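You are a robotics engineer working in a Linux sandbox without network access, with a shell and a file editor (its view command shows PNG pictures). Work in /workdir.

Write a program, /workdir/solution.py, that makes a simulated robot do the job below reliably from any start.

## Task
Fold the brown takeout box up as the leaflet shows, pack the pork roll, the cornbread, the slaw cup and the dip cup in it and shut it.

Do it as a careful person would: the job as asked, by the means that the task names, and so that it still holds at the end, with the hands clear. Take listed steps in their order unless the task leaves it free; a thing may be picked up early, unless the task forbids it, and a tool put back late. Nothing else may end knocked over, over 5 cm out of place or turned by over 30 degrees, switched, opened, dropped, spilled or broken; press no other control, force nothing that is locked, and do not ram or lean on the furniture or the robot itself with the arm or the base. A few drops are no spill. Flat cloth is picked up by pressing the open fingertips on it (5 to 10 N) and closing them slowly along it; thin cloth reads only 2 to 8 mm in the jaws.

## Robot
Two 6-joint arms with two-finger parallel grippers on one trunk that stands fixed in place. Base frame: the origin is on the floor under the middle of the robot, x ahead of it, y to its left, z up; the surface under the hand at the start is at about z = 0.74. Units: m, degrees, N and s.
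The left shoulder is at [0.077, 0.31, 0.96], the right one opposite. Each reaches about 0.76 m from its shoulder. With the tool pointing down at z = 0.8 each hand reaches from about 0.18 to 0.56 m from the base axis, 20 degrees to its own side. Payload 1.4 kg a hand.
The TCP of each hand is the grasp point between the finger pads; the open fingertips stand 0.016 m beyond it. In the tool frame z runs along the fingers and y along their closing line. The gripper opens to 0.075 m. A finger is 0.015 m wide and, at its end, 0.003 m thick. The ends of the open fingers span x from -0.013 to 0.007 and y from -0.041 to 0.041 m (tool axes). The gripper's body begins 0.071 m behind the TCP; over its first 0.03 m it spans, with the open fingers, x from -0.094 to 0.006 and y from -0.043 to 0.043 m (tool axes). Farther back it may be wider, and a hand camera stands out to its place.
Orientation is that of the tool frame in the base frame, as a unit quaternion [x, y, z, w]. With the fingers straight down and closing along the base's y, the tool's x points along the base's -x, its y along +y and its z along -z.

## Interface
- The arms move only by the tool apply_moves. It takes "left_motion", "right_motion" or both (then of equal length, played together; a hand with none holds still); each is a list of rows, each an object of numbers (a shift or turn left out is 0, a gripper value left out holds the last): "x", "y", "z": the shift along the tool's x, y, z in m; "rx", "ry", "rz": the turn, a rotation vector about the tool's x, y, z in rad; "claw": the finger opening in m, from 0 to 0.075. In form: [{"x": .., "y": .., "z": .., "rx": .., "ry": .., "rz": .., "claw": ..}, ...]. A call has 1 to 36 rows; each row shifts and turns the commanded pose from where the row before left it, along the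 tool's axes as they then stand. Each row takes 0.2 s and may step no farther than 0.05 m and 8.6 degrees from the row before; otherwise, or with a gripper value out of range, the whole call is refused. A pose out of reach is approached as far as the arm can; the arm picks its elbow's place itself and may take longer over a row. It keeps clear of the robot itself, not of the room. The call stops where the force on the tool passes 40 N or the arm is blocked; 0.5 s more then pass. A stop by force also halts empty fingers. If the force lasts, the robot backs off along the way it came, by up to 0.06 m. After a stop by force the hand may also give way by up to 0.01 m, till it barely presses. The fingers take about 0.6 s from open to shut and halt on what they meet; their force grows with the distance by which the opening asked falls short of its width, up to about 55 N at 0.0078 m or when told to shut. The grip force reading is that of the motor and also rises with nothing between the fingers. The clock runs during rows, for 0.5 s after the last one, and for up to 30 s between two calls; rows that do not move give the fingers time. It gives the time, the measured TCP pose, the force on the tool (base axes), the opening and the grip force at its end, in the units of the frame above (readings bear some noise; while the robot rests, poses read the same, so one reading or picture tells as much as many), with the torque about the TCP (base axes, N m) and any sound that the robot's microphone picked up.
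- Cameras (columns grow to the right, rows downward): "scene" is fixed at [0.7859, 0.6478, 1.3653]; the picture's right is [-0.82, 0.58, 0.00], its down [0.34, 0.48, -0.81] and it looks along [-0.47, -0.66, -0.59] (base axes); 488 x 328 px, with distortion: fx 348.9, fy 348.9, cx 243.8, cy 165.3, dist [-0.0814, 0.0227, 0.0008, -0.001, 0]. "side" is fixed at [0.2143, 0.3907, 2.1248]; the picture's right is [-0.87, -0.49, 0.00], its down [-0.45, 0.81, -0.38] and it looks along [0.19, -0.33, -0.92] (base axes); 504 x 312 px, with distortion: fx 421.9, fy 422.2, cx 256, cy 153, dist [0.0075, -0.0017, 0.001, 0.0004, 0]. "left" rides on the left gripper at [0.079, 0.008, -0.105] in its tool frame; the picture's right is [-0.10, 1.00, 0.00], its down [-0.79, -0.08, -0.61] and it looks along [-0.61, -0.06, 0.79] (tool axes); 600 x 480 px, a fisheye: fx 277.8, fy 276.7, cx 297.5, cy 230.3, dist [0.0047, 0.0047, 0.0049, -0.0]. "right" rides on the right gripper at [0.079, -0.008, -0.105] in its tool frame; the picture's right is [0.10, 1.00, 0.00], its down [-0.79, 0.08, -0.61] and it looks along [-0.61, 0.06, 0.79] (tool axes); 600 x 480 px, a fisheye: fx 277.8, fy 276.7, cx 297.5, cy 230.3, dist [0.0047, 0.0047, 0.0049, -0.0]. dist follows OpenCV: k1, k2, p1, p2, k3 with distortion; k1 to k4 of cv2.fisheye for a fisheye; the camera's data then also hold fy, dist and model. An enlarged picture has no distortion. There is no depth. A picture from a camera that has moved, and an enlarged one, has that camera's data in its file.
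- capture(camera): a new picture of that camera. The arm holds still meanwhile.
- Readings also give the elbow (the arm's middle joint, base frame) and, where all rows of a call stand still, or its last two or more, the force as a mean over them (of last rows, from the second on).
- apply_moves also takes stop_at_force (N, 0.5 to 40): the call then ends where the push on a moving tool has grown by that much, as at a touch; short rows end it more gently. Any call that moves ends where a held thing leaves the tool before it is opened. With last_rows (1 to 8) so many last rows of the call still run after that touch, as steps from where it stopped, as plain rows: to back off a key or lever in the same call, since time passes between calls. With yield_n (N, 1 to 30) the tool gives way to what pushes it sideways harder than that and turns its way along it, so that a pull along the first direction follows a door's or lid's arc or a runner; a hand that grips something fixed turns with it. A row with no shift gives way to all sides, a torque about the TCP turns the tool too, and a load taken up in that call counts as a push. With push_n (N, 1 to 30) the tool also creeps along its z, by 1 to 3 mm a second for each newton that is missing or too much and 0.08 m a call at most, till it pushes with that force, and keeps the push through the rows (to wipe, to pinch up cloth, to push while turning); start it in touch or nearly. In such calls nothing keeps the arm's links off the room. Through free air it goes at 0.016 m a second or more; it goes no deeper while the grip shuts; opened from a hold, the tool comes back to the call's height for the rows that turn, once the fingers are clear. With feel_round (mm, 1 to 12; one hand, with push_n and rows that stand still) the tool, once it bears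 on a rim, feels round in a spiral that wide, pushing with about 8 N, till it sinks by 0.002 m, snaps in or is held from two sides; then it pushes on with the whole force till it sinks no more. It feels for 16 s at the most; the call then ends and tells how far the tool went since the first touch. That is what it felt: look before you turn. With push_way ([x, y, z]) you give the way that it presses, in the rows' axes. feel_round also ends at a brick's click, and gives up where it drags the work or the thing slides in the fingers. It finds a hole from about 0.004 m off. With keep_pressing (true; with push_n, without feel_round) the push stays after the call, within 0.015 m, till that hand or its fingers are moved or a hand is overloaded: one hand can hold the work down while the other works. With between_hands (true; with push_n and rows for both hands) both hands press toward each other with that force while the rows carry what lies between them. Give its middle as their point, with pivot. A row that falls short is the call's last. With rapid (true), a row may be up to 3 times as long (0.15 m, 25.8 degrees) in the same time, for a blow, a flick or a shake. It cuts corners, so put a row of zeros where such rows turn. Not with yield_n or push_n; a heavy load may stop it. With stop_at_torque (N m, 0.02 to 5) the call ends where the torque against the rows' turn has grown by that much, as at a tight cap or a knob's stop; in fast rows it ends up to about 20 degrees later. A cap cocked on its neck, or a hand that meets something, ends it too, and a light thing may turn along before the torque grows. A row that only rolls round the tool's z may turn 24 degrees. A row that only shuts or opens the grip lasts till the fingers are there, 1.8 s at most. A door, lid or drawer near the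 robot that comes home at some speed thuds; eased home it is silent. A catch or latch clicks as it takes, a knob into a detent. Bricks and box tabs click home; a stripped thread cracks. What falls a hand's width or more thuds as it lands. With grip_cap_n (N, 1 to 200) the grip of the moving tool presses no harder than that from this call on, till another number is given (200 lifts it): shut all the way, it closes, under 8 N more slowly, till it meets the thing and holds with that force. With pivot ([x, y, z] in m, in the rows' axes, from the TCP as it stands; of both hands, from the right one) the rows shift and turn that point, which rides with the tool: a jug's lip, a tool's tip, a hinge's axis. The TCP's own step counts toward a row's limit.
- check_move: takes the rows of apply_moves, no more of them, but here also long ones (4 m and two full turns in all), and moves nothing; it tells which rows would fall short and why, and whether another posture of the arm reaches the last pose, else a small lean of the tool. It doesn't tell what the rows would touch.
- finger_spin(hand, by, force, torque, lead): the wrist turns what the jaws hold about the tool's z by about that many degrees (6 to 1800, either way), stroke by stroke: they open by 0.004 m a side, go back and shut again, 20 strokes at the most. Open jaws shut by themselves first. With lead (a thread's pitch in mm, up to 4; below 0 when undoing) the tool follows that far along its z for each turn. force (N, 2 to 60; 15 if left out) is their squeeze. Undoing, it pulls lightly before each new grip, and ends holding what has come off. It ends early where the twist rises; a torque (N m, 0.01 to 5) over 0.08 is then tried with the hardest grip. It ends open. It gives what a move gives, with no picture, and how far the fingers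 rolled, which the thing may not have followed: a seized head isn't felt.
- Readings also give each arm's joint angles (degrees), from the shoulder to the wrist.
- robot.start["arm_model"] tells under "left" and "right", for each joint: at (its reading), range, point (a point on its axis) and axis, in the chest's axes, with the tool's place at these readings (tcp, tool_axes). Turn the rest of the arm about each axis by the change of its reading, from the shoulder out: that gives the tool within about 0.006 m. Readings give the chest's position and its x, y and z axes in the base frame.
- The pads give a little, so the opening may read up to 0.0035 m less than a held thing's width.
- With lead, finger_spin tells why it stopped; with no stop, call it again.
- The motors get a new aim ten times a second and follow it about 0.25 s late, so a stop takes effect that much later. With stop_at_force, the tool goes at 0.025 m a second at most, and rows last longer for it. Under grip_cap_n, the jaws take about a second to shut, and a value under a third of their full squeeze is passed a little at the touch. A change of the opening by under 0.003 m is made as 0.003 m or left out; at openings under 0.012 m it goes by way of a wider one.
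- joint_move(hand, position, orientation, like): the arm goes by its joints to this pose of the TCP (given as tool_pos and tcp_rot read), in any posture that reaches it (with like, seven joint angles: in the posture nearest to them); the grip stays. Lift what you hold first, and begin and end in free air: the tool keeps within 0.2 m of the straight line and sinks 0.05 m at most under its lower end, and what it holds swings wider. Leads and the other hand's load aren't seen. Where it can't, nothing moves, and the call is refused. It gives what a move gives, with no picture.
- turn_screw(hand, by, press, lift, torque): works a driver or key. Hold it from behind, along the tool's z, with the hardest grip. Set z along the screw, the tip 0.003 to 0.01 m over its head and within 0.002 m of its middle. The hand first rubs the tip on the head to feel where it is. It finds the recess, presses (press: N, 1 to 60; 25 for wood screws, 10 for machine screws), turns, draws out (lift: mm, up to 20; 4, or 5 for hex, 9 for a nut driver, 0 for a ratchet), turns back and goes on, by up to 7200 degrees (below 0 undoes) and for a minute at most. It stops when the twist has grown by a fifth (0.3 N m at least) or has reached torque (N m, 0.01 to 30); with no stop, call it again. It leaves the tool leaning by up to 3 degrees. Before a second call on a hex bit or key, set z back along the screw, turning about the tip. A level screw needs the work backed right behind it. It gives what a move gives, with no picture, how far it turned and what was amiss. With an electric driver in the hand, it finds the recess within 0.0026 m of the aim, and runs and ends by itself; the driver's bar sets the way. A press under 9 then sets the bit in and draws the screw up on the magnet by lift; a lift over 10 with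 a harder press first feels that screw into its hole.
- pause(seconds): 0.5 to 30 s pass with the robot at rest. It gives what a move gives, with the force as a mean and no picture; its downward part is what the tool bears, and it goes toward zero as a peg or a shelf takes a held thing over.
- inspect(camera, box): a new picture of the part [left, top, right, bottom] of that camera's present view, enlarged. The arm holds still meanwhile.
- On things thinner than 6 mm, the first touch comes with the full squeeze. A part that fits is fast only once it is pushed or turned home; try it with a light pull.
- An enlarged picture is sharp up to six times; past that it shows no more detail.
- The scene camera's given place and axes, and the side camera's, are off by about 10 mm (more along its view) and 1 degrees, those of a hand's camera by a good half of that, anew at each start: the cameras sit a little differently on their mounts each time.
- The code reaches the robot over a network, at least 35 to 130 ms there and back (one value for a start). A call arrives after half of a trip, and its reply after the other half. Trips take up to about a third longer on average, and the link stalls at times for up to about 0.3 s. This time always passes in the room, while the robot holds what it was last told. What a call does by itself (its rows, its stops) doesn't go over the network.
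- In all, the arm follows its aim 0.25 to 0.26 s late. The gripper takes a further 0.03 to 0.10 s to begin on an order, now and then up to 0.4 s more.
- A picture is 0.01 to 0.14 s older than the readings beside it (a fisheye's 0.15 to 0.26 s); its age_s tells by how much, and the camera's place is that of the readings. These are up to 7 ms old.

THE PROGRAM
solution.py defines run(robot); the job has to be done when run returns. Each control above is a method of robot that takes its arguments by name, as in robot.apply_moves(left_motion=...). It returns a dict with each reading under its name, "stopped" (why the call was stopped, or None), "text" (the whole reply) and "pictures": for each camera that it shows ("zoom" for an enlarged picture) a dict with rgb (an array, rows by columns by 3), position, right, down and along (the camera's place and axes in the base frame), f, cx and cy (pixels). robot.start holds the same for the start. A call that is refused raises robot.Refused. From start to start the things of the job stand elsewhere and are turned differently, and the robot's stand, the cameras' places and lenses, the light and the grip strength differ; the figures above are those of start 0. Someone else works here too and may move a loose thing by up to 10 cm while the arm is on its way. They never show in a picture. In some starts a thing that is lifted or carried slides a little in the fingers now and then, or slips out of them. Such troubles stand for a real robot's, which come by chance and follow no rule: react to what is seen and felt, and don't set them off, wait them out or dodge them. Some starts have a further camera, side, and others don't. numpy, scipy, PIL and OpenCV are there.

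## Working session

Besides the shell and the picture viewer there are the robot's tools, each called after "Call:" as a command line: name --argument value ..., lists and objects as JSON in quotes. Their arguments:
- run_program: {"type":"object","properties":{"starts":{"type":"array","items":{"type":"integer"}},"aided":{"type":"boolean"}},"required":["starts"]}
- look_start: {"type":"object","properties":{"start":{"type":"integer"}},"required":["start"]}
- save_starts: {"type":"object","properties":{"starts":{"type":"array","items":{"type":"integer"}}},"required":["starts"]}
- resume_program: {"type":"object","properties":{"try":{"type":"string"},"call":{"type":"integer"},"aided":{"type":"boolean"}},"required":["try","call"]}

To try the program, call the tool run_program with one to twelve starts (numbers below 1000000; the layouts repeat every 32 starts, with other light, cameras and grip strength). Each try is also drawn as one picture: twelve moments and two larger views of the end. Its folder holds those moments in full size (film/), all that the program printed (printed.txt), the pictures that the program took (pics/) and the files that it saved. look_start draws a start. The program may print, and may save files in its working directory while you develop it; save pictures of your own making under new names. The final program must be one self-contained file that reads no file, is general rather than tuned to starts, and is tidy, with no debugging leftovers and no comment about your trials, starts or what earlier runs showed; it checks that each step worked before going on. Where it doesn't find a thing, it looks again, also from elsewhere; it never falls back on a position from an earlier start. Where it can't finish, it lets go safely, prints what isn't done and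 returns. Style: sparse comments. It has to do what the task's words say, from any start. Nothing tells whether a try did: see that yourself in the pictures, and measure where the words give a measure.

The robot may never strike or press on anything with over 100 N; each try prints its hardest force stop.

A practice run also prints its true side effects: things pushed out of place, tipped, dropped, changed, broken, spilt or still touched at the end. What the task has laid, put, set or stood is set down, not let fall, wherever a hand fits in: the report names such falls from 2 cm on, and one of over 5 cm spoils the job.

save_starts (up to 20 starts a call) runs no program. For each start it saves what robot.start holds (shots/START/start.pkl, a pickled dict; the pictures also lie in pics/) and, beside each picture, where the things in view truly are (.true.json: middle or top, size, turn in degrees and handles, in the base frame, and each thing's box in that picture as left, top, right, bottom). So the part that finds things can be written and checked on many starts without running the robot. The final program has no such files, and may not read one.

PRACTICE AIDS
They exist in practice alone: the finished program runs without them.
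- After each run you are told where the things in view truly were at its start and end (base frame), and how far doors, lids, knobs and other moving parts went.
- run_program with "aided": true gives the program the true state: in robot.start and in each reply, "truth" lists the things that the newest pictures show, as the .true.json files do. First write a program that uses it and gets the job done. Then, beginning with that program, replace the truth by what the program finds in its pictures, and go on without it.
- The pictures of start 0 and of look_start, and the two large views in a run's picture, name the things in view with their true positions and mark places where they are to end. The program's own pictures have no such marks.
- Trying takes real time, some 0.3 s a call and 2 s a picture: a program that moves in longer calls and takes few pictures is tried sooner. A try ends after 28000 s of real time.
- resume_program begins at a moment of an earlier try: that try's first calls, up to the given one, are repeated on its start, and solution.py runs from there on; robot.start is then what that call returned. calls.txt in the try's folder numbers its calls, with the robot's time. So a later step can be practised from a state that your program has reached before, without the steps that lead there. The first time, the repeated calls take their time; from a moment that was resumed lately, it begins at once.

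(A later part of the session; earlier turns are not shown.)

```bash
cd /workdir && sed -n 401,748p src/e_plan.py
```

```text
            moments = []
            for share, lift, f in ((0, 0.05, ZERO), (0, 0, force), (0.5, 0, force), (1, 0, force), (1, 0.05, ZERO)):
                b = between(box, goal, share)
                moments.append((b.w(spot) + UP * (lift + lowest(b.R @ stances))[:, None], b.R @ stances, f, b, (), WIDE))
            score = rate(arm, moments, things) - np.abs(pitch) / 200 - norm(spot[:2] - vec(0, 0.05))
            i = np.argmax(score)
            if score[i] > best.merit:
                best = Plan(score[i], arm, (spot, stances[i]))
    return best


def handles(box):
    """The walls by which the box can be held."""
    return ['front'] if box.angles['front'] > 80 else [wall for wall in WALLS if box.angles[wall] > 65]


def plan_haul(arms, boxes, panels, things):
    """How a hand can take the box through these states by one of the upright panels."""
    hauls = [Haul(boxes, name, vec(0.028, along, CARD * (name == 'front')), CHAIN + FRONT_EARS if name == 'front' else (name,), 0)
             for name in panels for along in ((0.004 * np.sign(boxes[0].hinge(name)[1][2, 1]),) if name in EARS else (0, 0.025, -0.025))]
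    plans = [Plan(o.merit - abs(o.sweep.spot[1]) * 6, arm, o) for arm in arms for o in choices(arm, hauls, things, 1)]
    return max(plans, key=lambda p: p.merit, default=NO_PLAN)


def lifting(box, name, along, top, force):
    """Touches that raise a panel by its edge, with the fingertip as far under it as it could get at first, and then turn it over."""
    start, length = box.angles[name], span(name)
    under = min(0.012, length * sind(start) + 0.0005)
    angles = np.r_[np.arange(start, 56, 13), np.linspace(max(67, start), top, int((top - 40) / 17))]
    return [Touch(box.bent({name: a}), name, length - np.interp(a, (55, 90, 125), (under, 0.015, 0.011)) / sind(np.clip(a, 1, 90)), along,
                  np.interp(a - start, (0, 15, 100), (0.5, 1.2, force)), np.interp(a, (28, 62), (4.5, 0))) for a in angles]


def wall_sweep(box, name, along):
    return Sweep(lifting(box, name, along, 136, 2.5) + [Touch(box.bent({name: 146}), name, span(name) - 0.01, along, 16)])


def lid_touch(box, back, lid, along):
    total = back + lid
    radius = span('lid') - 0.025 / sind(np.clip(total, 20, 65)) - np.interp(lid, (20, 66), (0, 0.035))
    return Touch(box.bent({'back': back, 'lid': lid}), 'lid', radius, along, 1, np.interp(total, (100, 130), (0, -0.5)), lead=np.interp(total, (60, 110), (25, 0.1)))


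def lid_sweep(box, along):
    now = box.angles['back'], box.angles['lid']
    states = [now] + [(a, max(now[1], a / 10)) for a in [*np.arange(now[0] + 12, 84, 13), 89]] + [(90, a) for a in (25, 40, 55) if a > now[1] + 4] + [(90, 67)]
    return Sweep([lid_touch(box, *state, along) for state in states], ('lid', 'flap'))


class Cage:
    """One of the open fingers on the lid, that far behind its front edge, and the other before the flap."""

    def __init__(self, box, along, behind, slant, width, push=0.0, press=0.0):
        O, M = box.bent({'flap': 0}).hinge('flap')
        self.box, self.name, self.width, self.thrust = box, 'flap', width, 0
        self.P = O + M @ vec(sind(slant) * width / 2 - behind, along, cosd(slant) * width / 2 - CARD / 2)
        self.away, self.force, self.inward = -M[:, 2], M @ vec(-push, 0, press), -M[:, 0]
        self.turn = M @ ry(slant - 90)

    def tips(self, Rs):
        return self.P - self.turn[:, 2] * jut(Rs, self.turn[:, 2])[..., None]

    def flaw(self, Rs, tips):
        return 0 * tips[:, 0]


class Tuck(Sweep):
    def __init__(self, box, along):
        rest, width = box.angles['flap'], 0.054

        def cage(back, lid, flap, spare, push, press=0.0):
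            slant = np.degrees(np.arccos((0.029 * sind(flap) + CARD / 2) / width))
            behind = width * sind(slant) - 0.029 * cosd(flap) - CARD / 2 - spare
            return Cage(box.bent({'back': back, 'lid': lid + 90 - back, 'flap': flap}), along, behind, slant, width, push, press)

        touches = [cage(90, 67, rest, 0.005, 0), cage(86, 67, rest, 0.001, 0, 0.3)]
        touches += [cage(86, 67, rest + (108 - rest) * f, 0, 4 * f) for f in (0.35, 0.7, 1)] + [cage(86, lid, 108, 0, 4, 0.5) for lid in (72, 78)]
        touches += [Cage(box.bent({'back': 88, 'lid': lid + 2, 'flap': 93}), along, 0.045, lid + 5, WIDE, 0, press) for lid, press in ((79, 1), (84, 3), (91, 7))]
        super().__init__(touches, ('flap', 'lid') + CHAIN)

    def postures(self, hand, middle):
        pitch, flip = combos(np.arange(-40, 41, 8.0), (1, -1))
        return rx(pitch) @ frame(UP, np.multiply.outer(flip, vec(0, 1, 0)))


class Stop(Touch):
    """Shut fingers pressed on the table against the foot of the back wall."""

    def __init__(self, box, along, force):
        super().__init__(box.bent({'back': 86, 'lid': 71}), 'back', 0.003, along, 0)
        self.force = force

    def flaw(self, Rs, tips):
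        return 6 * np.abs((tips - self.P) @ self.away)


def plan_shut(arms, box, things):
    """One hand carries the lid over and then stands behind the box while the other tucks the flap in."""
    def clearest(options, clouds, tuck):
        scores = [option.merit + crowding(ball_gap(*balls, *tuck.balls)) for option, balls in zip(options, clouds)]
        return max(scores), options[np.argmax(scores)]

    best, forces = NO_PLAN, (ZERO, -UP * 8, -UP * 8 - box.R[:, 1] * 3)
    backing = [Sweep([Stop(box, along, force) for force in forces], ('back',) + BACK_EARS) for along in (-0.03, 0, 0.03)]
    for arm in arms:
        presses = choices(arm, [lid_sweep(box, along) for along in (-0.05, 0, 0.05)], things, 8) if best.merit < 0.7 else []
        tucks = choices(arm.other, [Tuck(box, along) for along in (-0.04, 0, 0.04)], things, 6) if presses else []
        stops = choices(arm, backing, things, 6) if tucks else []
        ends = [arm.joints(o.sweep.touches[-1].tips(o.R), o.R) for o in presses]
        ends = [cloud(arm, q, q) for q in ends]
        for tuck in tucks if stops else []:
            (pressing, press), (stopping, stop) = clearest(presses, ends, tuck), clearest(stops, [o.balls for o in stops], tuck)
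            total = min(tuck.merit, pressing, stopping) + 0.1 * (tuck.merit + pressing + stopping - 3)
            if total > best.merit:
                best = Plan(total, arm, (press, tuck, stop))
    return best


def ear_sweep(box, name, lead, swivel):
    """The push is low on the ear and slides upward, so that it doesn't tip the wall in and jam the ear on the floor."""
    side, wall = np.sign(box.hinge(name)[1][2, 1]), PANELS[name][0]
    angles = np.linspace(box.angles[name] - 6, 161, 10)
    touches = [Touch(box.bent({name: a, wall: max(box.angles[wall], 89 * (k > 1))}), name, 0.046, side * np.interp(a, (10, 70), (-0.017, -0.009)),
                     np.interp(k, (0, 2, 9), (0, 0.5, 0.9)), lead=lead) for k, a in enumerate(angles)]
    for touch in touches:
        touch.turn = touch.turn @ rz(swivel * wrap(azimuth(touch.away) - azimuth(touches[5].away)))
    return Sweep(touches)


def pair_job(box, name):
    """The sweeps that would fold this panel, the spots at which the card can be held down meanwhile, and the force for that."""
    def spots(xs, ys):
        return list(box.w(np.c_[(*combos(xs, ys, CARD),)]))

    if name in WALLS:
        return [wall_sweep(box, name, a) for a in (-0.03, 0, 0.03)], spots((-0.04, 0.04), (-0.17, -0.13, -0.06, 0, 0.13, 0.2)), 11
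    if name in EARS:
        return [ear_sweep(box, name, lead, swivel) for lead, swivel in ((18, 0.3), (12, 0))], spots((-0.05, 0.05), (-0.18, -0.12, -0.05, 0.05, 0.12, 0.2)), 8
    if name in CHAIN:
        return [(rollover if name == 'top' else front_sweep)(box, a) for a in (-0.02, 0, 0.02)], spots((-0.05, 0, 0.05), (0, 0.03, 0.06)), 10
    if name == 'back':
        boxes = [box] + [box.bent({'back': a, 'lid': a / 10}) for a in (10, 20, 32, 45, 58) if a > box.angles['back'] + 3]
        hauls = [Haul(boxes, wing, vec(0.028, side * a, 0), (wing,), 0.8) for wing, side in (('near wing', 1), ('far wing', -1)) for a in (-0.03, -0.01)]
        return hauls, spots((-0.05, -0.025, 0.025, 0.05), (0.01,)) + spots((-0.078, 0.078), (0.025,)), 10
    top, ys = (116, (0.17, 0.2, 0.23)) if name == 'flap' else (165, (0.17, 0.2, 0.23, 0.27))
    return [Sweep(lifting(box, name, a, top, 3.5)) for a in (-0.02, 0, 0.02)], spots((-0.04, 0, 0.04), ys), 12


LOW, HIGH = 0.02, 0.075


def stations(food, goal, turn):
    """The food at short steps along its way."""
    shares = np.linspace(0, 1, 3 + int(norm(goal.c - food.c) / 0.025))
    return [Food(food.name, *(food.c + (goal.c - food.c) * share)[:2], food.yaw + turn * share) for share in shares]


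def heights(arm, stops, tip, R, box, things):
    """How high the food is carried at each stop: low wherever that is free."""
    q = arm.joints(np.array([at.w(tip) for at in stops]) + UP * LOW, np.array([at.R for at in stops]) @ R)
    free = slab_gap(np.array([at.balls()[0] for at in stops]) + UP * LOW, stops[0].balls()[1], box.slabs() + things) > 0.012
    free = np.r_[True, free & (room(arm, q, box, things, (), stops[0].loose) > 0.008), True]
    return np.where(free[:-2] & free[1:-1] & free[2:], LOW, HIGH)


def plan_carry(arms, food, goals, box, things):
    """The hand that best takes the food to one of the goals, with its grip in the food's frame, that goal and the turn on the way."""
    tips, Rs, flaws = food.grips()

    def merits(arm, at, kinds, width):
        P, Q = at.w(tips[:, kinds]).reshape(-1, 3), (at.R @ Rs[:, kinds]).reshape(-1, 3, 3)
        score = rate(arm, [(P + UP * z, Q, ZERO, box, (), width) for z in (0, 0.025, 0.05)], things).reshape(len(tips), -1)
        return np.where(score > 0.3, score, -np.inf)

    best = NO_PLAN
    for arm in arms:
        take = merits(arm, food, slice(None), food.wide)
        kinds = [k for k in np.argsort(flaws - take.max(0))[:30] if take[:, k].max() - flaws[k] > best.merit]
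        for rank, goal in enumerate(goals if kinds else []):
            turns = goal.yaw - food.yaw + food.turns() - food.turns()[:, None]
            swing = azimuth(goal.c - shoulder(arm.name)) - azimuth(food.c - shoulder(arm.name))
            both = np.minimum(take[:, None, kinds], merits(arm, goal, kinds, food.loose)) - flaws[kinds] - np.abs(wrap(turns - swing))[..., None] / 900 - rank / 40
            for i, j, k in zip(*np.unravel_index(np.argsort(-both, None)[:12], both.shape)):
                if both[i, j, k] <= best.merit:
                    break
                tip, R, turn = tips[i, kinds[k]], Rs[i, kinds[k]], swing + wrap(turns[i, j] - swing)
                stops = stations(food, goal, turn)
                P = np.array([at.w(tip) for at in stops]) + np.outer(heights(arm, stops, tip, R, box, things), UP)
                if rate(arm, [(P, np.array([at.R for at in stops]) @ R, ZERO, box, (), food.loose)], things).min() > 0.3:
                    best = Plan(both[i, j, k], arm, (tip, R, goal, turn))
    return best


def in_view(arm, q, lens, P):
    """Which of the points the hand's camera sees past the hand."""
    eye, axes = arm.camera(q)
    uv = project(lens, (P - eye[:, None]) @ axes) - [lens['cx'], lens['cy']]
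    return (norm(uv) < lens['f']) & (uv[..., 1] > 15 - lens['cy']) & (uv[..., 1] < np.maximum(10, np.abs(uv[..., 0]) - 110))


def plan_rest(arm, lens, target, box, things, eyes, other):
    """Where the arm can wait with its camera on the target, out of the fixed cameras' views and of the other arm's way."""
    x, y, z, roll = combos(np.arange(0.2, 0.56, 0.07), np.arange(-0.04, 0.6, 0.07) * SIDE[arm.name], (0.89, 0.95, 1.01, 1.07), np.arange(0, 360, 30))
    tips = np.c_[x, y, z]
    q, lee = arm.solve(tips, frame(target - tips, vec(1, 0.01, 0)) @ rz(roll) @ ry(8))
    q, tips, lee = q[lee > 6], tips[lee > 6], lee[lee > 6]
    P = np.r_[box.rim()[::12], target + hor(np.arange(0, 360, 30)) * 0.1]
    P = P[norm(P - target) < 0.2]
    centres, radii = bulk(*arm.body(q, WIDE, screen))
    gap = np.minimum(ball_gap(centres, radii, *other), ball_gap(np.float32(tips + unit(tips - target) * 0.03)[:, None], np.float32([0.04]), *other))
    score = merit(lee, np.minimum(room(arm, q, box, things, (), WIDE), guarded(arm, q, WIDE)) / 4) * 2 + 2 * crowding(gap / 2.2)
    for eye in eyes:
        offsets = centres - np.float32(eye)
        score -= 1.5 * (offsets @ np.float32(unit(P - eye).T) > np.sqrt(norm(offsets) ** 2 - radii ** 2)[..., None]).any(1).mean(1)
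    score += in_view(arm, q, lens, P).mean(1) - 1.5 * np.abs(norm(tips - target) - 0.25) - np.abs(q - arm.q).max(1) / 400
    return q[np.argmax(score - 4 * np.maximum(0, 0.16 - SIDE[arm.name] * (tips - target)[:, 1]))]


def plan_views(arm, lens, box, things, count):
    """Unlike postures from which the hand's camera sees much of the blank's outline; from the first ones, card lies behind the fingertips."""
    qs = []
    for spot in box.w([(0, y, 0) for y in (-0.12, -0.04, 0.04, 0.12, 0.2)]):
        Rs = postures(arm.name, spot, (0, 15, 30, 45))
        for back in (0.13, 0.18, 0.24):
            q, lee = arm.solve(spot - Rs @ vec(RANDOM.uniform(-0.6, 0), 0, 1) * back, Rs)
            qs.append(q[lee > 10])
    q = np.concatenate(qs)
    q = q[in_view(arm, q, lens, box.contour(box.c + 100 * UP)[0][::4]).mean(1) > 0.45]
    q = q[(room(arm, q, box, things, (), WIDE) > 0.03) & (guarded(arm, q, WIDE) > 0.03)]
    if len(q) < count:
        raise Failed(f'the {arm.name} hand can\'t look at the blank')
    (tip, R), eye = arm.pose(q), arm.camera(q)[0]
    rays = tip - eye + R[..., 1] * vec(-0.06, 0.06)[:, None, None]
    hits = np.abs(box.b(eye + rays * ((TABLE - eye[:, 2]) / rays[..., 2])[..., None]) - [0, 0.08, 0])
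    backed = ((hits[..., 0] < np.where(hits[..., 1] < 0.2, 0.13, 0.08)) & (hits[..., 1] < 0.24)).sum(0)
    scaled, picks = q / [20, 20, 30, 40, 35, 60], []
    unlike = norm(scaled - scaled.mean(0))
    for k in range(count):
        picks.append(np.argmax(unlike + 10 * backed * (k < 3)))
        unlike = np.min([norm(scaled - scaled[i]) for i in picks], 0)
    tour = [arm.q]
    while picks:
        tour.append(q[picks.pop(np.argmin(np.abs(q[picks] - tour[-1]).max(1)))])
    return tour[1:]


# For each step: the oval of places that suit its hinge and how far these may lie from a shoulder, the angle that a nip must give first,
# the angle that is enough, and where it comes to rest.
Step = namedtuple('Step', 'middle radii reach nip enough rest')
STEPS = {
    'near': Step((0.34, -0.05), (0.1, 0.22), 0.44, 5, 84, 87),
    'far': Step((0.45, -0.08), (0.15, 0.22), 0.44, 5, 84, 87),
    'far front ear': Step((0.42, -0.05), (0.085, 0.36), 0.425, 0, 78, 88),
    'near front ear': Step((0.36, 0.02), (0.14, 0.26), 1, 0, 78, 88),
    'far back ear': Step((0.42, -0.1), (0.12, 0.24), 1, 0, 78, 88),
    'near back ear': Step((0.36, -0.1), (0.085, 0.27), 1, 0, 78, 88),
    'inner': Step((0.42, 0.07), (0.11, 0.22), 0.42, 6, 40, 53),
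    'top': Step((0.42, 0.05), (0.11, 0.22), 1, 0, 0, 81),
    'pack': Step((0.4, 0.02), (0.1, 0.15), 1, 0, 0, 0),
    'far wing': Step((0.4, -0.14), (0.13, 0.17), 0.44, 6, 90, 95),
    'near wing': Step((0.32, -0.08), (0.08, 0.17), 0.44, 6, 90, 95),
    'flap': Step((0.36, -0.18), (0.11, 0.19), 0.44, 6, 55, 64),
    'back': Step((0.35, -0.1), (0.11, 0.22), 1, 0, 14, 18),
    'shut': Step((0.41, 0.07), (0.1, 0.17), 1, 0, 0, 0),
}
HINGE = {'inner': 'front', 'top': 'front', 'pack': 'front', 'shut': 'back'}
LOCKED = {'front': 90, 'top': 81, 'inner': 98} | dict.fromkeys(FRONT_EARS, 90)


def outcome(step, box):
    """The angles that the step should leave; a wall's ears are bent back a little as it is creased."""
    if step in WALLS:
        return {step: STEPS[step].rest} | {ear: -25 for ear in EARS if step in lineage(ear)}
    if step in CHAIN:
        return LOCKED if step == 'top' else {'front': STEPS[step].rest, 'inner': 20}
    return {step: STEPS[step].rest} if step in PANELS else {}


def slope(box, name):
    return sum(box.angles[hinge] for hinge in (CHAIN if name == 'inner' else [name]))


def claim(step, box):
    """The slabs that the box, and the fingers that work on it, take up on the table."""
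    if step not in PANELS or not STEPS[step].nip:
        return box.shape()
    O, M = box.bent({step: 0}).hinge(step)
    return box.shape() + [(O + M[:, 0] * span(step), M, vec(0.035, 0.04, 0.02))]


def site(step, box, poses, leaflet, table, foods):
    """For each pose of the box: how far it is from suiting the step, the room left to what can't be moved, and the room to each food."""
    origin, turns, places = box.moved((0, 0, 0)), np.float32(rz(-poses[:, 2])), np.float32(poses * [1, 1, 0])[:, None]
    rule, fixed = STEPS[step], leaflet.slabs()

    def placed(P):
        return np.float32(np.reshape(P, (-1, 3))) @ turns + places

    O, M = origin.bent({step: 0}).hinge(step) if step in PANELS else (origin.c, None)
    rim = origin.rim()[::4]
    moving = CARRIES[OWNER[::4], NAMES.index(HINGE.get(step, step))]
    raised = np.r_[rim[moving], rim[rim[:, 2] > TABLE + 0.04]] * [1, 1, 0] + UP * 0.82
    gaps = [slab_gap(placed(rim), 0.015, fixed), slab_gap(placed(O), 0.11 if rule.nip else 0.06, fixed), slab_gap(placed(raised), 0.01, TRUNK[:1]),
            table.inside(placed(origin.w(PANELS['base'][3]))).min(-1) + (0.02 if step == 'shut' else -0.005)]
    gaps.append(norm(placed(rim)[..., :2]).min(-1) - 0.09)
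    if rule.nip:
        gaps.append(table.inside(placed(O + M[:, 0] * 0.071))[:, 0])
    rooms = [slab_gap((np.float32(food.balls()[0]) - places) @ turns.transpose(0, 2, 1), food.balls()[1], claim(step, origin)) for food in foods]
    far = np.hypot(norm((placed(O)[:, 0, :2] - rule.middle) / rule.radii), (step == 'shut') * wrap(poses[:, 2] - 175) / 40)
    far = np.maximum(far, 0.9 + 4 * (np.min([norm((placed(O)[:, 0] - shoulder(name))[:, :2]) for name in SIDE], 0) - rule.reach))
    return far, np.min(gaps, 0), np.reshape(rooms, (-1, len(poses)))


MOVE, ROOMY = 0.6, 0.022


def itinerary(steps, box, leaflet, table, foods):
    """Poses for the box, and for each step the box as it then stands and the cost of doing that step and the later ones from each pose."""
    yaws = np.r_[box.yaw, table.yaw + np.arange(-24, max(25, wrap(181 - table.yaw)), 8)]
    poses = np.r_[[box.pose], np.c_[(*combos(np.arange(0.25, 0.58, 0.02), np.arange(-0.33, 0.26, 0.02), yaws),)]]
    poses = poses[np.r_[True, site('pack', box, poses[1:], leaflet, table, [])[1] > -0.12]]
    boxes = [box]
    for step in steps[:-1]:
        boxes.append(boxes[-1].bent(outcome(step, boxes[-1])))
    costs, later = [], 0
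    for k in reversed(range(len(steps))):
        far, gap, rooms = site(steps[k], boxes[k], poses, leaflet, table, foods if 'pack' in steps[k:] else [])
        cost = later + far ** 2 * 0.5 + 10 * np.maximum(0, far - 0.9) + 200 * np.maximum(0, 0.008 - gap) + 0.5 * ramp(-rooms, -0.035, -ROOMY).sum(0)
        costs.insert(0, cost + np.abs(wrap(poses[:, 2] - table.yaw)) / 300 + 50 * (poses[:, 2] != box.yaw) * (not handles(boxes[k])))
        later = np.minimum(costs[0], costs[0].min() + MOVE)
    return poses, boxes, costs


def shelves(food, claimed, things, table):
    """Free places for the food within easy reach, the nearest first."""
    x, y, yaw = combos(np.arange(0.2, 0.72, 0.015), np.arange(-0.45, 0.6, 0.015), food.yaw + vec(0, 45, 90, 135) if food.long else food.yaw)
    places = np.c_[x, y, TABLE + 0 * x]
    centres, radii = food.balls()
    centres = np.float32(food.b(centres) @ rz(-yaw) + places[:, None])
    gap = np.min([table.inside(centres).min(-1) - 0.035, slab_gap(centres, radii, claimed) - ROOMY - 0.005, slab_gap(centres, radii, things) - 0.025,
                  slab_gap(centres, radii, TRUNK) - 0.06], 0)
    reach = np.min([norm((places - shoulder(name))[:, :2]) for name in SIDE], 0)
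    cost = norm(places - food.c) + 3 * np.maximum(0, reach - 0.52) + 8 * np.maximum(0, 0.02 - gap) + np.abs(yaw - food.yaw) / 3000
    found = []
    for i in np.argsort(cost):
        if gap[i] > 0 and len(found) < 6 and all(norm(places[i] - other.c) > 0.05 for other in found):
            found.append(Food(food.name, x[i], y[i], yaw[i]))
    return found
```

```bash
cd /workdir && cat src/c_see.py
```

```text
def project(lens, Q):
    x, y, z, d = Q[..., 0], Q[..., 1], Q[..., 2], lens.get('dist')
    if lens.get('model') == 'fisheye':
        r = np.hypot(x, y)
        angle = np.arctan2(r, z)
        a2 = angle * angle
        scale = angle * (1 + a2 * (d[0] + a2 * (d[1] + a2 * (d[2] + a2 * d[3])))) / np.maximum(r, 1e-9)
        u, v = x * scale, y * scale
    else:
        z = np.maximum(z, 1e-4)
        u, v = x / z, y / z
        if d is not None:
            r2 = np.minimum(u * u + v * v, 2)
            k = 1 + r2 * (d[0] + r2 * (d[1] + r2 * d[4]))
            u, v = u * k + 2 * d[2] * u * v + d[3] * (r2 + 2 * u * u), v * k + d[2] * (r2 + 2 * v * v) + 2 * d[3] * u * v
    return np.stack([lens['cx'] + lens['f'] * u, lens['cy'] + lens.get('fy', lens['f']) * v], -1)


def sights(lens, uv):
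    """Near enough, the lines of sight of these pixels in the camera's axes."""
    xy = (uv - [lens['cx'], lens['cy']]) / lens['f']
    r = norm(xy)[..., None] + 1e-9
    if lens.get('model') == 'fisheye':
        angle = r / (1 + lens['dist'][0] * r * r)
        return np.concatenate([xy * np.sin(angle) / r, np.cos(angle)], -1)
    return unit(np.concatenate([xy, 1 + lens.get('dist', [0])[0] * r * r], -1))


def told_pose(picture):
    U, _, V = np.linalg.svd(np.array([picture['right'], picture['down'], picture['along']], float).T)
    return np.array(picture['position'], float), U @ V


def sample(image, uv):
    flat = np.float32(uv).reshape(-1, 2)
    rows = np.resize(flat, (len(flat) // 1024 + 1, 1024, 2))
    values = cv2.remap(image, rows, None, cv2.INTER_LINEAR, borderValue=(np.nan,) * 4)
    return values.reshape(-1, *image.shape[2:])[:len(flat)].reshape(uv.shape[:-1] + image.shape[2:])


def ramp(x, low, high):
    return np.clip((x - low) / (high - low), 0, 1)


def pierce(eye, rays, slab):
    """How far along each ray the slab is met; infinite where it isn't."""
    middle, R, half = slab
    start, way = (eye - middle) @ R, rays @ R + 1e-9
    near, far = (-start / way - np.abs(half / way)).max(-1), (-start / way + np.abs(half / way)).min(-1)
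    return np.where((far > near) & (near > 0), near, np.inf)


def balance(picture):
    """Gains that make grey things grey."""
    rgb = cv2.blur(np.float32(picture['rgb']), (5, 5))[::5, ::5].reshape(-1, 3)
    cast = np.log(rgb[(rgb.min(1) > 25) & (rgb.max(1) < 240)])
    cast -= cast.mean(1, keepdims=True)
    usual = np.median(cast, 0)
    for _ in range(3):
        usual = np.median(cast[norm(cast - usual) < 0.1], 0)
    return np.float32(np.exp(-usual))


class Shot:
    """A picture with its camera's place, how unsure that is, and what the robot hides in it."""

    def __init__(self, picture, pose, doubt, gains, balls, slabs):
        self.lens, (self.eye, self.R), self.doubt = picture, pose, np.repeat(doubt, 3)
        self.rgb = cv2.GaussianBlur(np.float32(picture['rgb']), (0, 0), 0.8) * gains
        height, width = self.rgb.shape[:2]
        grid = np.stack(np.meshgrid(np.arange(2, width + 3, 6), np.arange(2, height + 3, 6)), -1)
        self.rays = np.float32(sights(picture, grid) @ self.R.T)
        offsets = np.float32(balls[0] - self.eye)
        spread = (balls[1] + 0.001 + 0.012 * norm(offsets)) / norm(offsets)
        hidden = (self.rays @ unit(offsets).T > np.sqrt(np.maximum(1 - spread ** 2, 0)) + (spread > 0.7)).any(-1)
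        if picture.get('model') == 'fisheye':
            hidden |= norm(grid - [picture['cx'], picture['cy']]) > 1.05 * picture['f']
        self.hidden, self.maps = hidden | self.covered(slabs), {}
        self.args = picture.get('call'), pose, doubt, gains, balls  #D

    def covered(self, slabs):
        return np.any([np.isfinite(pierce(self.eye, self.rays, slab)) for slab in slabs], 0)

    def without(self, slabs=()):
        """A copy in which these slabs count as hidden, too."""
        shot = copy.copy(self)
        shot.hidden, shot.maps = self.hidden | self.covered(slabs), {}
        return shot

    def uv(self, P):
        return project(self.lens, (P - self.eye.astype(P.dtype)) @ self.R.astype(P.dtype))

    def read(self, tint, P):
        """The value of one of the TINTS, or the greatest of several, at these points; not a number where they aren't seen."""
        if isinstance(tint, tuple):
            return np.max([self.read(one, P) for one in tint], 0)
        if tint not in self.maps:
            veil = self.hidden.repeat(6, 0).repeat(6, 1)[:self.rgb.shape[0], :self.rgb.shape[1]]
            self.maps[tint] = np.float32(np.where(veil, np.nan, TINTS[tint](*cv2.split(self.rgb))))
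        return sample(self.maps[tint], self.uv(P))


def card(r, g, b):
    return ramp((r - b) / (r + g + b + 30), 0.04, 0.09)


TINTS = {
    'card': card,
    'warmth': lambda r, g, b: (r - b) / 40,
    'paper': lambda r, g, b: ramp(b / np.percentile(g[::8, ::8], 25).clip(45, 95), 1.15, 1.7) * (1 - card(r, g, b)),
    'light': lambda r, g, b: np.log(r + g + b + 30),
    'red': lambda r, g, b: ramp((r - 2 * g + b) / (r + g + b + 30), 0.025, 0.065),
    'yellow': lambda r, g, b: ramp((g - b) / (r + g + b + 30), 0.1, 0.135) * (r > g),
    'green': lambda r, g, b: np.maximum(ramp(np.minimum(g - b, 3 * (g - r)) / (r + g + b + 30), 0.02, 0.07), 0.6 * ramp(np.minimum(g, g + b - r + 40), 225, 240)),
}
SHARP = {'card': 'warmth'}


def locate(thing, shots, spread, gaps, count=2000, screens=()):
    """Moves the thing to where its marks fit the pictures best, within the spread; tells how well they fit and how many are seen."""
    poses = thing.pose + RANDOM.uniform(-1, 1, (count, 3)) * spread
    poses[0], spread = thing.pose, vec(*spread) * 2.5 / count ** (1 / 3)
    for gap in gaps:
        score, seen = 0, 1e-9
        turns, places = np.float32(rz(-poses[:, 2])), np.float32(poses * [1, 1, 0] + UP * thing.floor)[:, None]
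        for shot in shots:
            for tint, P, weight in thing.marks(shot.eye, gap):
                for slab in screens:
                    P = P[pierce(shot.eye, P - shot.eye, slab) > 1]
                values = shot.read(tint, np.float32(thing.b(P)) @ turns + places)
                score, seen = score + weight * np.nansum(2 * values - 1, 1), seen + abs(weight) * np.isfinite(values).sum(1)
        best = np.argsort(-score)[:30]
        thing.set(*poses[best[0]])
        poses = poses[best[(RANDOM.uniform(size=400) ** 2 * 30).astype(int)]] + RANDOM.normal(size=(400, 3)) * spread
        poses[0], spread = thing.pose, spread / 2
    return score[best[0]] / seen[best[0]], seen[best[0]]


def find_edges(shot, tint, P, N, reach):
    """How far out from each point the tint falls off, and the size of a pixel there."""
    pixel = 0.001 / norm(shot.uv(P + N * 0.001) - shot.uv(P)).clip(0.05)
    half = int(np.clip(reach / np.median(pixel) / 0.7, 3, 22))
    step = np.maximum(reach / half, 0.5 * pixel)
    marks = np.arange(-half - 2, half + 3)
    profile = shot.read(SHARP.get(tint, tint), P[:, None] + N[:, None] * (step[:, None] * marks)[..., None])
    fall = np.nan_to_num(profile[:, :-4] + profile[:, 1:-3] - profile[:, 3:-1] - profile[:, 4:]) / 2
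    k, rows = np.argmax(fall * (1 - 0.3 * np.abs(marks[2:-2]) / half), 1), np.arange(len(P))
    a, b, c = (fall[rows, np.clip(k + i, 0, 2 * half)] for i in (-1, 0, 1))
    offset = (k - half + np.clip(0.5 * (a - c) / np.minimum(a - 2 * b + c, -1e-6), -0.5, 0.5)) * step
    beyond = shot.read(tint, P + N * (offset + 3 * step)[:, None])
    return np.where((b > 0.2) & (k > 0) & (k < 2 * half) & (beyond < 0.6), offset, np.nan), pixel


def carried(names):
    """Which panels turn with one of these hinges."""
    return CARRIES[:, [NAMES.index(name) for name in names]].any(1)


def refine(thing, shots, reaches, free=(0.03, 0.03, 8), hinges=None, skip=()):
    """Fits the thing's pose, the named hinges and the cameras' places to the outlines; tells how many points agree in each picture."""
    hinges = hinges or {}
    own = 3 + len(hinges)
    sigma = np.concatenate([free, list(hinges.values())] + [shot.doubt for shot in shots]) + 1e-7
    done = np.zeros(len(sigma))
    for reach in reaches:
        rows, offsets, pixels, counts = [], [], [], []
        for k, shot in enumerate(shots):
            P, N, owner = thing.contour(shot.eye)
            offset, pixel = find_edges(shot, thing.tint, P, N, reach + 0.5 * shot.doubt[0])
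            P, N, owner, pixel, offset = (a[np.isfinite(offset) & ~carried(skip)[owner]] for a in (P, N, owner, pixel, offset))
            J = np.zeros((len(P), len(sigma)))
            J[:, :2], J[:, 2] = N[:, :2], np.radians(np.cross(P - thing.c, N)[:, 2])
            for i, name in enumerate(hinges):
                O, M = thing.hinge(name)
                J[:, 3 + i] = -np.radians(np.cross(P - O, N) @ M[:, 1]) * CARRIES[owner, NAMES.index(name)]
            J[:, own + 6 * k:own + 6 * k + 6] = -np.c_[N, np.cross(P - shot.eye, N)]
            rows.append(J * sigma)
            offsets.append(offset)
            pixels.append(pixel)
            counts.append(np.full(len(P), k))
        J, offset, pixel = (np.concatenate(a) for a in (rows, offsets, pixels))
        noise, error = np.hypot(0.6 * pixel, 0.0005), offset
        for share in (1, 0.5, 0.25, 0.15, 0.15):
            scale = np.maximum(reach * share, noise)
            weight = 1 / (1 + (error / scale / 1.5) ** 2) ** 2 / scale ** 2
            x = np.linalg.solve(J.T @ (J * weight[:, None]) + np.eye(len(sigma)), J.T @ (weight * offset) - done)
            error = offset - J @ x
        done, x = done + x, x * sigma
        thing.set(*(thing.pose + x[:3]))
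        for name, turn in zip(hinges, x[3:]):
            thing.angles[name] += turn
        for shot, change in zip(shots, x[own:].reshape(-1, 6)):
            shot.eye, shot.R = shot.eye + change[:3], expm(change[3:]) @ shot.R
    return np.bincount(np.concatenate(counts)[np.abs(error) < 2 * noise], minlength=len(shots))


def outline_share(box, shots):
    """The share of the box's visible outline at which the pictures show an edge, and how many points that is of."""
    found = seen = 0
    for shot in shots:
        P, N, _ = box.contour(shot.eye)
        offset, pixel = find_edges(shot, 'card', P, N, 0.005)
        shown = np.isfinite(shot.read('card', P - N * 0.006) + shot.read('card', P + N * 0.006))
        found, seen = found + (shown & (np.abs(offset) < np.maximum(0.002, pixel))).sum(), seen + shown.sum()
    return found / max(seen, 1), seen


def evidence(box, name, picked, shots):
    """How well the picked edges, which that hinge carries, show in the pictures."""
    total, (O, M) = 0.0, box.hinge(name)
    for shot in shots:
        P, N, hidden, backed = box.edges(shot.eye, picked)
        inside, outside = (shot.read('card', P + N * gap) for gap in (-0.002, 0.002))
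        light = shot.read('light', P[:, None] + N[:, None] * np.arange(-0.002, 0.0021, 0.001)[:, None])
        step = ramp(np.abs(light[:, 2:] - light[:, :-2]).max(1), 0.04, 0.2)
        value = np.where(backed, inside - 1 + (0.7 * step - 0.3) * ~CREASED[picked], inside - outside - 0.5)
        total += np.nansum(value * ~hidden * ramp(norm(np.cross(P - O, M[:, 1])), 0.005, 0.035))
    return total


def scan(box, name, shots, unknown):
    """Score and angle of the hinge's best fit, leaning a little toward the expected one; the whole outline decides between peaks."""
    def whole(box):
        if unknown:
            return scan(box, unknown[0], shots, [])[0]
        outlines = [(shot, *box.contour(shot.eye)[:2]) for shot in shots]
        return sum(np.nansum(shot.read('card', P - N * 0.004) - shot.read('card', P + N * 0.004) - 0.7) for shot, P, N in outlines)

    picked = (carried([name]) & ~carried(unknown))[OWNER]
    angles = np.arange(-50 if name in EARS else 0, {'inner': 177, 'front': 95, 'back': 95}.get(name, 131), 1.0 if name in ('back', 'lid') else 2.0)
    scores = np.array([evidence(box.bent({name: angle}), name, picked, shots) for angle in angles])
    scan.last = angles, scores  #D
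    scores += 1.5 * np.exp(-((angles - box.angles[name]) / 10) ** 2)
    peaks = [k for k in np.argsort(-scores) if scores[k] >= scores[max(0, k - 4):k + 5].max()][:3] + [0]
    return max((scores[k] + whole(box.bent({name: angles[k]})), angles[k]) for k in peaks)


def find_fingertip(picture, gains, guess, up):
    """The pixel of a dark finger's apex, if it stands before card."""
    k, r, up = 4, 20, unit(up)
    side = vec(-up[1], up[0])
    a, b = np.meshgrid(*[np.arange(-r * k, r * k + 1) / k] * 2)
    uv = guess + a[..., None] * side - b[..., None] * up
    rgb = sample(np.float32(picture['rgb']), uv) * gains
    red, brown = rgb[..., 0], card(*cv2.split(cv2.GaussianBlur(rgb, (0, 0), 0.8 * k)))
    low, high = np.percentile(red, (2, 60))
    count, labels, stats, _ = cv2.connectedComponentsWithStats(np.uint8(red < (low + high) / 2))
    if not high > low + 50 or count < 2:
        return None
    largest = 1 + np.argmax(stats[1:, 4])
    finger, top = labels == largest, stats[largest, 1]
    x = np.nonzero(finger[top:top + 3 * k])[1].mean()
    if not (5 * k < top < (2 * r - 10) * k and 7 * k < x < (2 * r - 7) * k and finger[-1].any() and finger[top + 8 * k].sum() < 19 * k):
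        return None
    window = np.s_[top - 4 * k:top + 8 * k, int(x) - 7 * k:int(x) + 7 * k]
    around = cv2.dilate(np.uint8(finger), np.ones((4 * k + 1, 4 * k + 1)))[window] == 0
    return guess + (x / k - r) * side - (top / k - r) * up if brown[window][around].min() > 0.5 else None


def find_blank(shots):
    """The flat blank, with the cameras' places fitted to it; None if it isn't seen."""
    rough = Box(0.45, 0, 0)
    locate(rough, shots, (0.3, 0.5, 180), (0.04, 0.035, 0.025), 9000)
    tries = []
    for box in (rough, Box(*rough.w(0, 0.15, 0)[:2], rough.yaw + 180)):
        copies = [copy.copy(shot) for shot in shots]
        locate(box, copies, (0.06, 0.06, 10), (0.025, 0.02, 0.015), 600)
        tries.append((refine(box, copies, (0.04, 0.025, 0.015, 0.008, 0.004, 0.002)).sum(), box, copies))
    (worse, *_), (count, box, copies) = sorted(tries, key=lambda t: t[0])
    shots[:] = copies
    log('   blank', count, worse)  #D
    return box if count > 100 and count > 1.2 * worse else None


def find_leaflet(shots):
    for _ in range(3):
        leaflet = Leaflet(0.6, 0, 0)
        fit, seen = locate(leaflet, shots, (0.4, 0.7, 180), (0.04, 0.03, 0.02, 0.012, 0.008), 15000)
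        if fit > 0.45 and seen > 40:
            return leaflet
    return None


def find_food(name, shots, near, spread, screens, floor=TABLE):
    """The food, if it is seen within the spread round that place."""
    kind = Food(name, 0, 0, 0)
    steps = np.arange(-spread - 0.05, spread + 0.05, 0.004)
    P = np.float32(np.stack(np.meshgrid(near[0] + steps, near[1] + steps, floor + kind.size[2] - 0.003), -1)[:, :, 0])
    values = np.float32([shot.read(kind.tint, P) for shot in shots])
    tint = np.nansum(values, 0) / np.float32(np.isfinite(values).sum(0) + 0.5)
    spots = cv2.GaussianBlur(tint, (0, 0), 1.7 if kind.long else 3) - cv2.GaussianBlur(tint, (0, 0), 8)
    spots *= np.abs(P - near)[..., :2].max(-1) < spread
    peaks = np.nonzero((spots >= cv2.dilate(spots, np.ones((11, 11)))) & (spots > max(0.08, 0.5 * spots.max())))
    turn, best = 0 if kind.round else kind.turns()[1] / 2, (0.45, None)
    for place in [near, *P[peaks][np.argsort(-spots[peaks])[:4]]]:
        food = Food(name, *place[:2], 0, floor)
        locate(food, shots, (0.012, 0.012, turn), (0.008,), 500, screens)
        fit, seen = locate(food, shots, (0.006, 0.006, turn / 3), (0.007, 0.005), 300, screens)
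        food.fit = fit, seen  #D
        if fit > best[0] and seen > 25:
            best = fit, food
    if best[1]:
        locate(best[1], shots, (0.003, 0.003, turn / 10), (0.003, 0.002, 0.0015), 300, screens)
    return best[1]


def find_table(shots, box):
    """The table's edges are the straight steps from dark to light round the blank."""
    def steps(azimuths, reach):
        out, along = hor(azimuths)[:, None, None], hor(azimuths + 90)[:, None, None]
        P = np.float32(box.c + out * reach[..., None, None] + along * np.arange(-0.6, 0.61, 0.04)[:, None])
        total = 0
        for shot, dark in zip(shots, darks):
            below = np.float32(((shot.eye - P) * out).sum(-1) > 0)[..., None] * np.float32(UP * 0.02)
            light = shot.read('light', P - below)
            total = total + np.nansum(np.clip((light[:, 2:] - light[:, :-2]) / 0.3, -1, 1) * (light[:, :-2] < dark + 0.6), -1)
        return total.max(1), np.take_along_axis(reach + 0 * azimuths[:, None], total.argmax(1)[:, None] + 1, 1)[:, 0]

    P, N, _ = box.contour(box.c + 100 * UP)
    darks = [np.nanmedian(np.r_[shot.read('light', P + N * 0.015), 5.4]) for shot in shots]
    yaws = box.yaw - 44 + np.arange(0, 360, 2.0)
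    strength, reach = (a.reshape(4, -1) for a in steps(yaws, np.arange(0.06, 0.8, 0.012)[None]))
    k = np.argmax(strength.sum(0))
    turns, seen = yaws[k] + np.arange(-2, 2.1, 0.25), strength[:, k] > 8
    fine = np.array([steps(turns + 90 * side, reach[side, k] + np.arange(-0.03, 0.031, 0.003)[None]) for side in range(4)])
    i = np.argmax(seen @ fine[:, 0])
    table = Table(turns[i] if seen.any() else box.yaw, np.where(seen, fine[:, 1, i], -np.inf))
    table.reaches += table.outs @ box.c
    log('   table', strength[:, k].round(), table.yaw, table.reaches * 1000)  #D
    return table


def fit_box(box, shots, turned, spread, loose):
    """Fits the box's pose and hinges to the pictures; tells whether they agree with it."""
    trial, shots = box.bent({}), [copy.copy(shot) for shot in shots]
    if spread:
        locate(trial, shots, (spread, spread, 250 * spread), (0.025, 0.015, 0.008) if spread > 0.05 else (0.012, 0.008), int(30000 * spread))
        refine(trial, shots, (0.012, 0.006), skip=turned)

    def fit(skip=()):
        refine(trial, shots, (0.008, 0.004, 0.002), hinges={name: 4 for name in (*loose, *turned) if trial.angles[name]}, skip=skip)

    for k, name in enumerate(turned):
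        fit(turned[k:])
        trial.angles[name] = scan(trial, name, shots, [n for n in turned[k + 1:] if name in lineage(n)])[1]
    fit()
    share, seen = outline_share(trial, shots)
    log('   fit %.2f' % share, seen)  #D
    if share < 0.7 or seen < 60:
        return False
    box.set(*trial.pose)
    box.angles.update(trial.angles)
    return True
```

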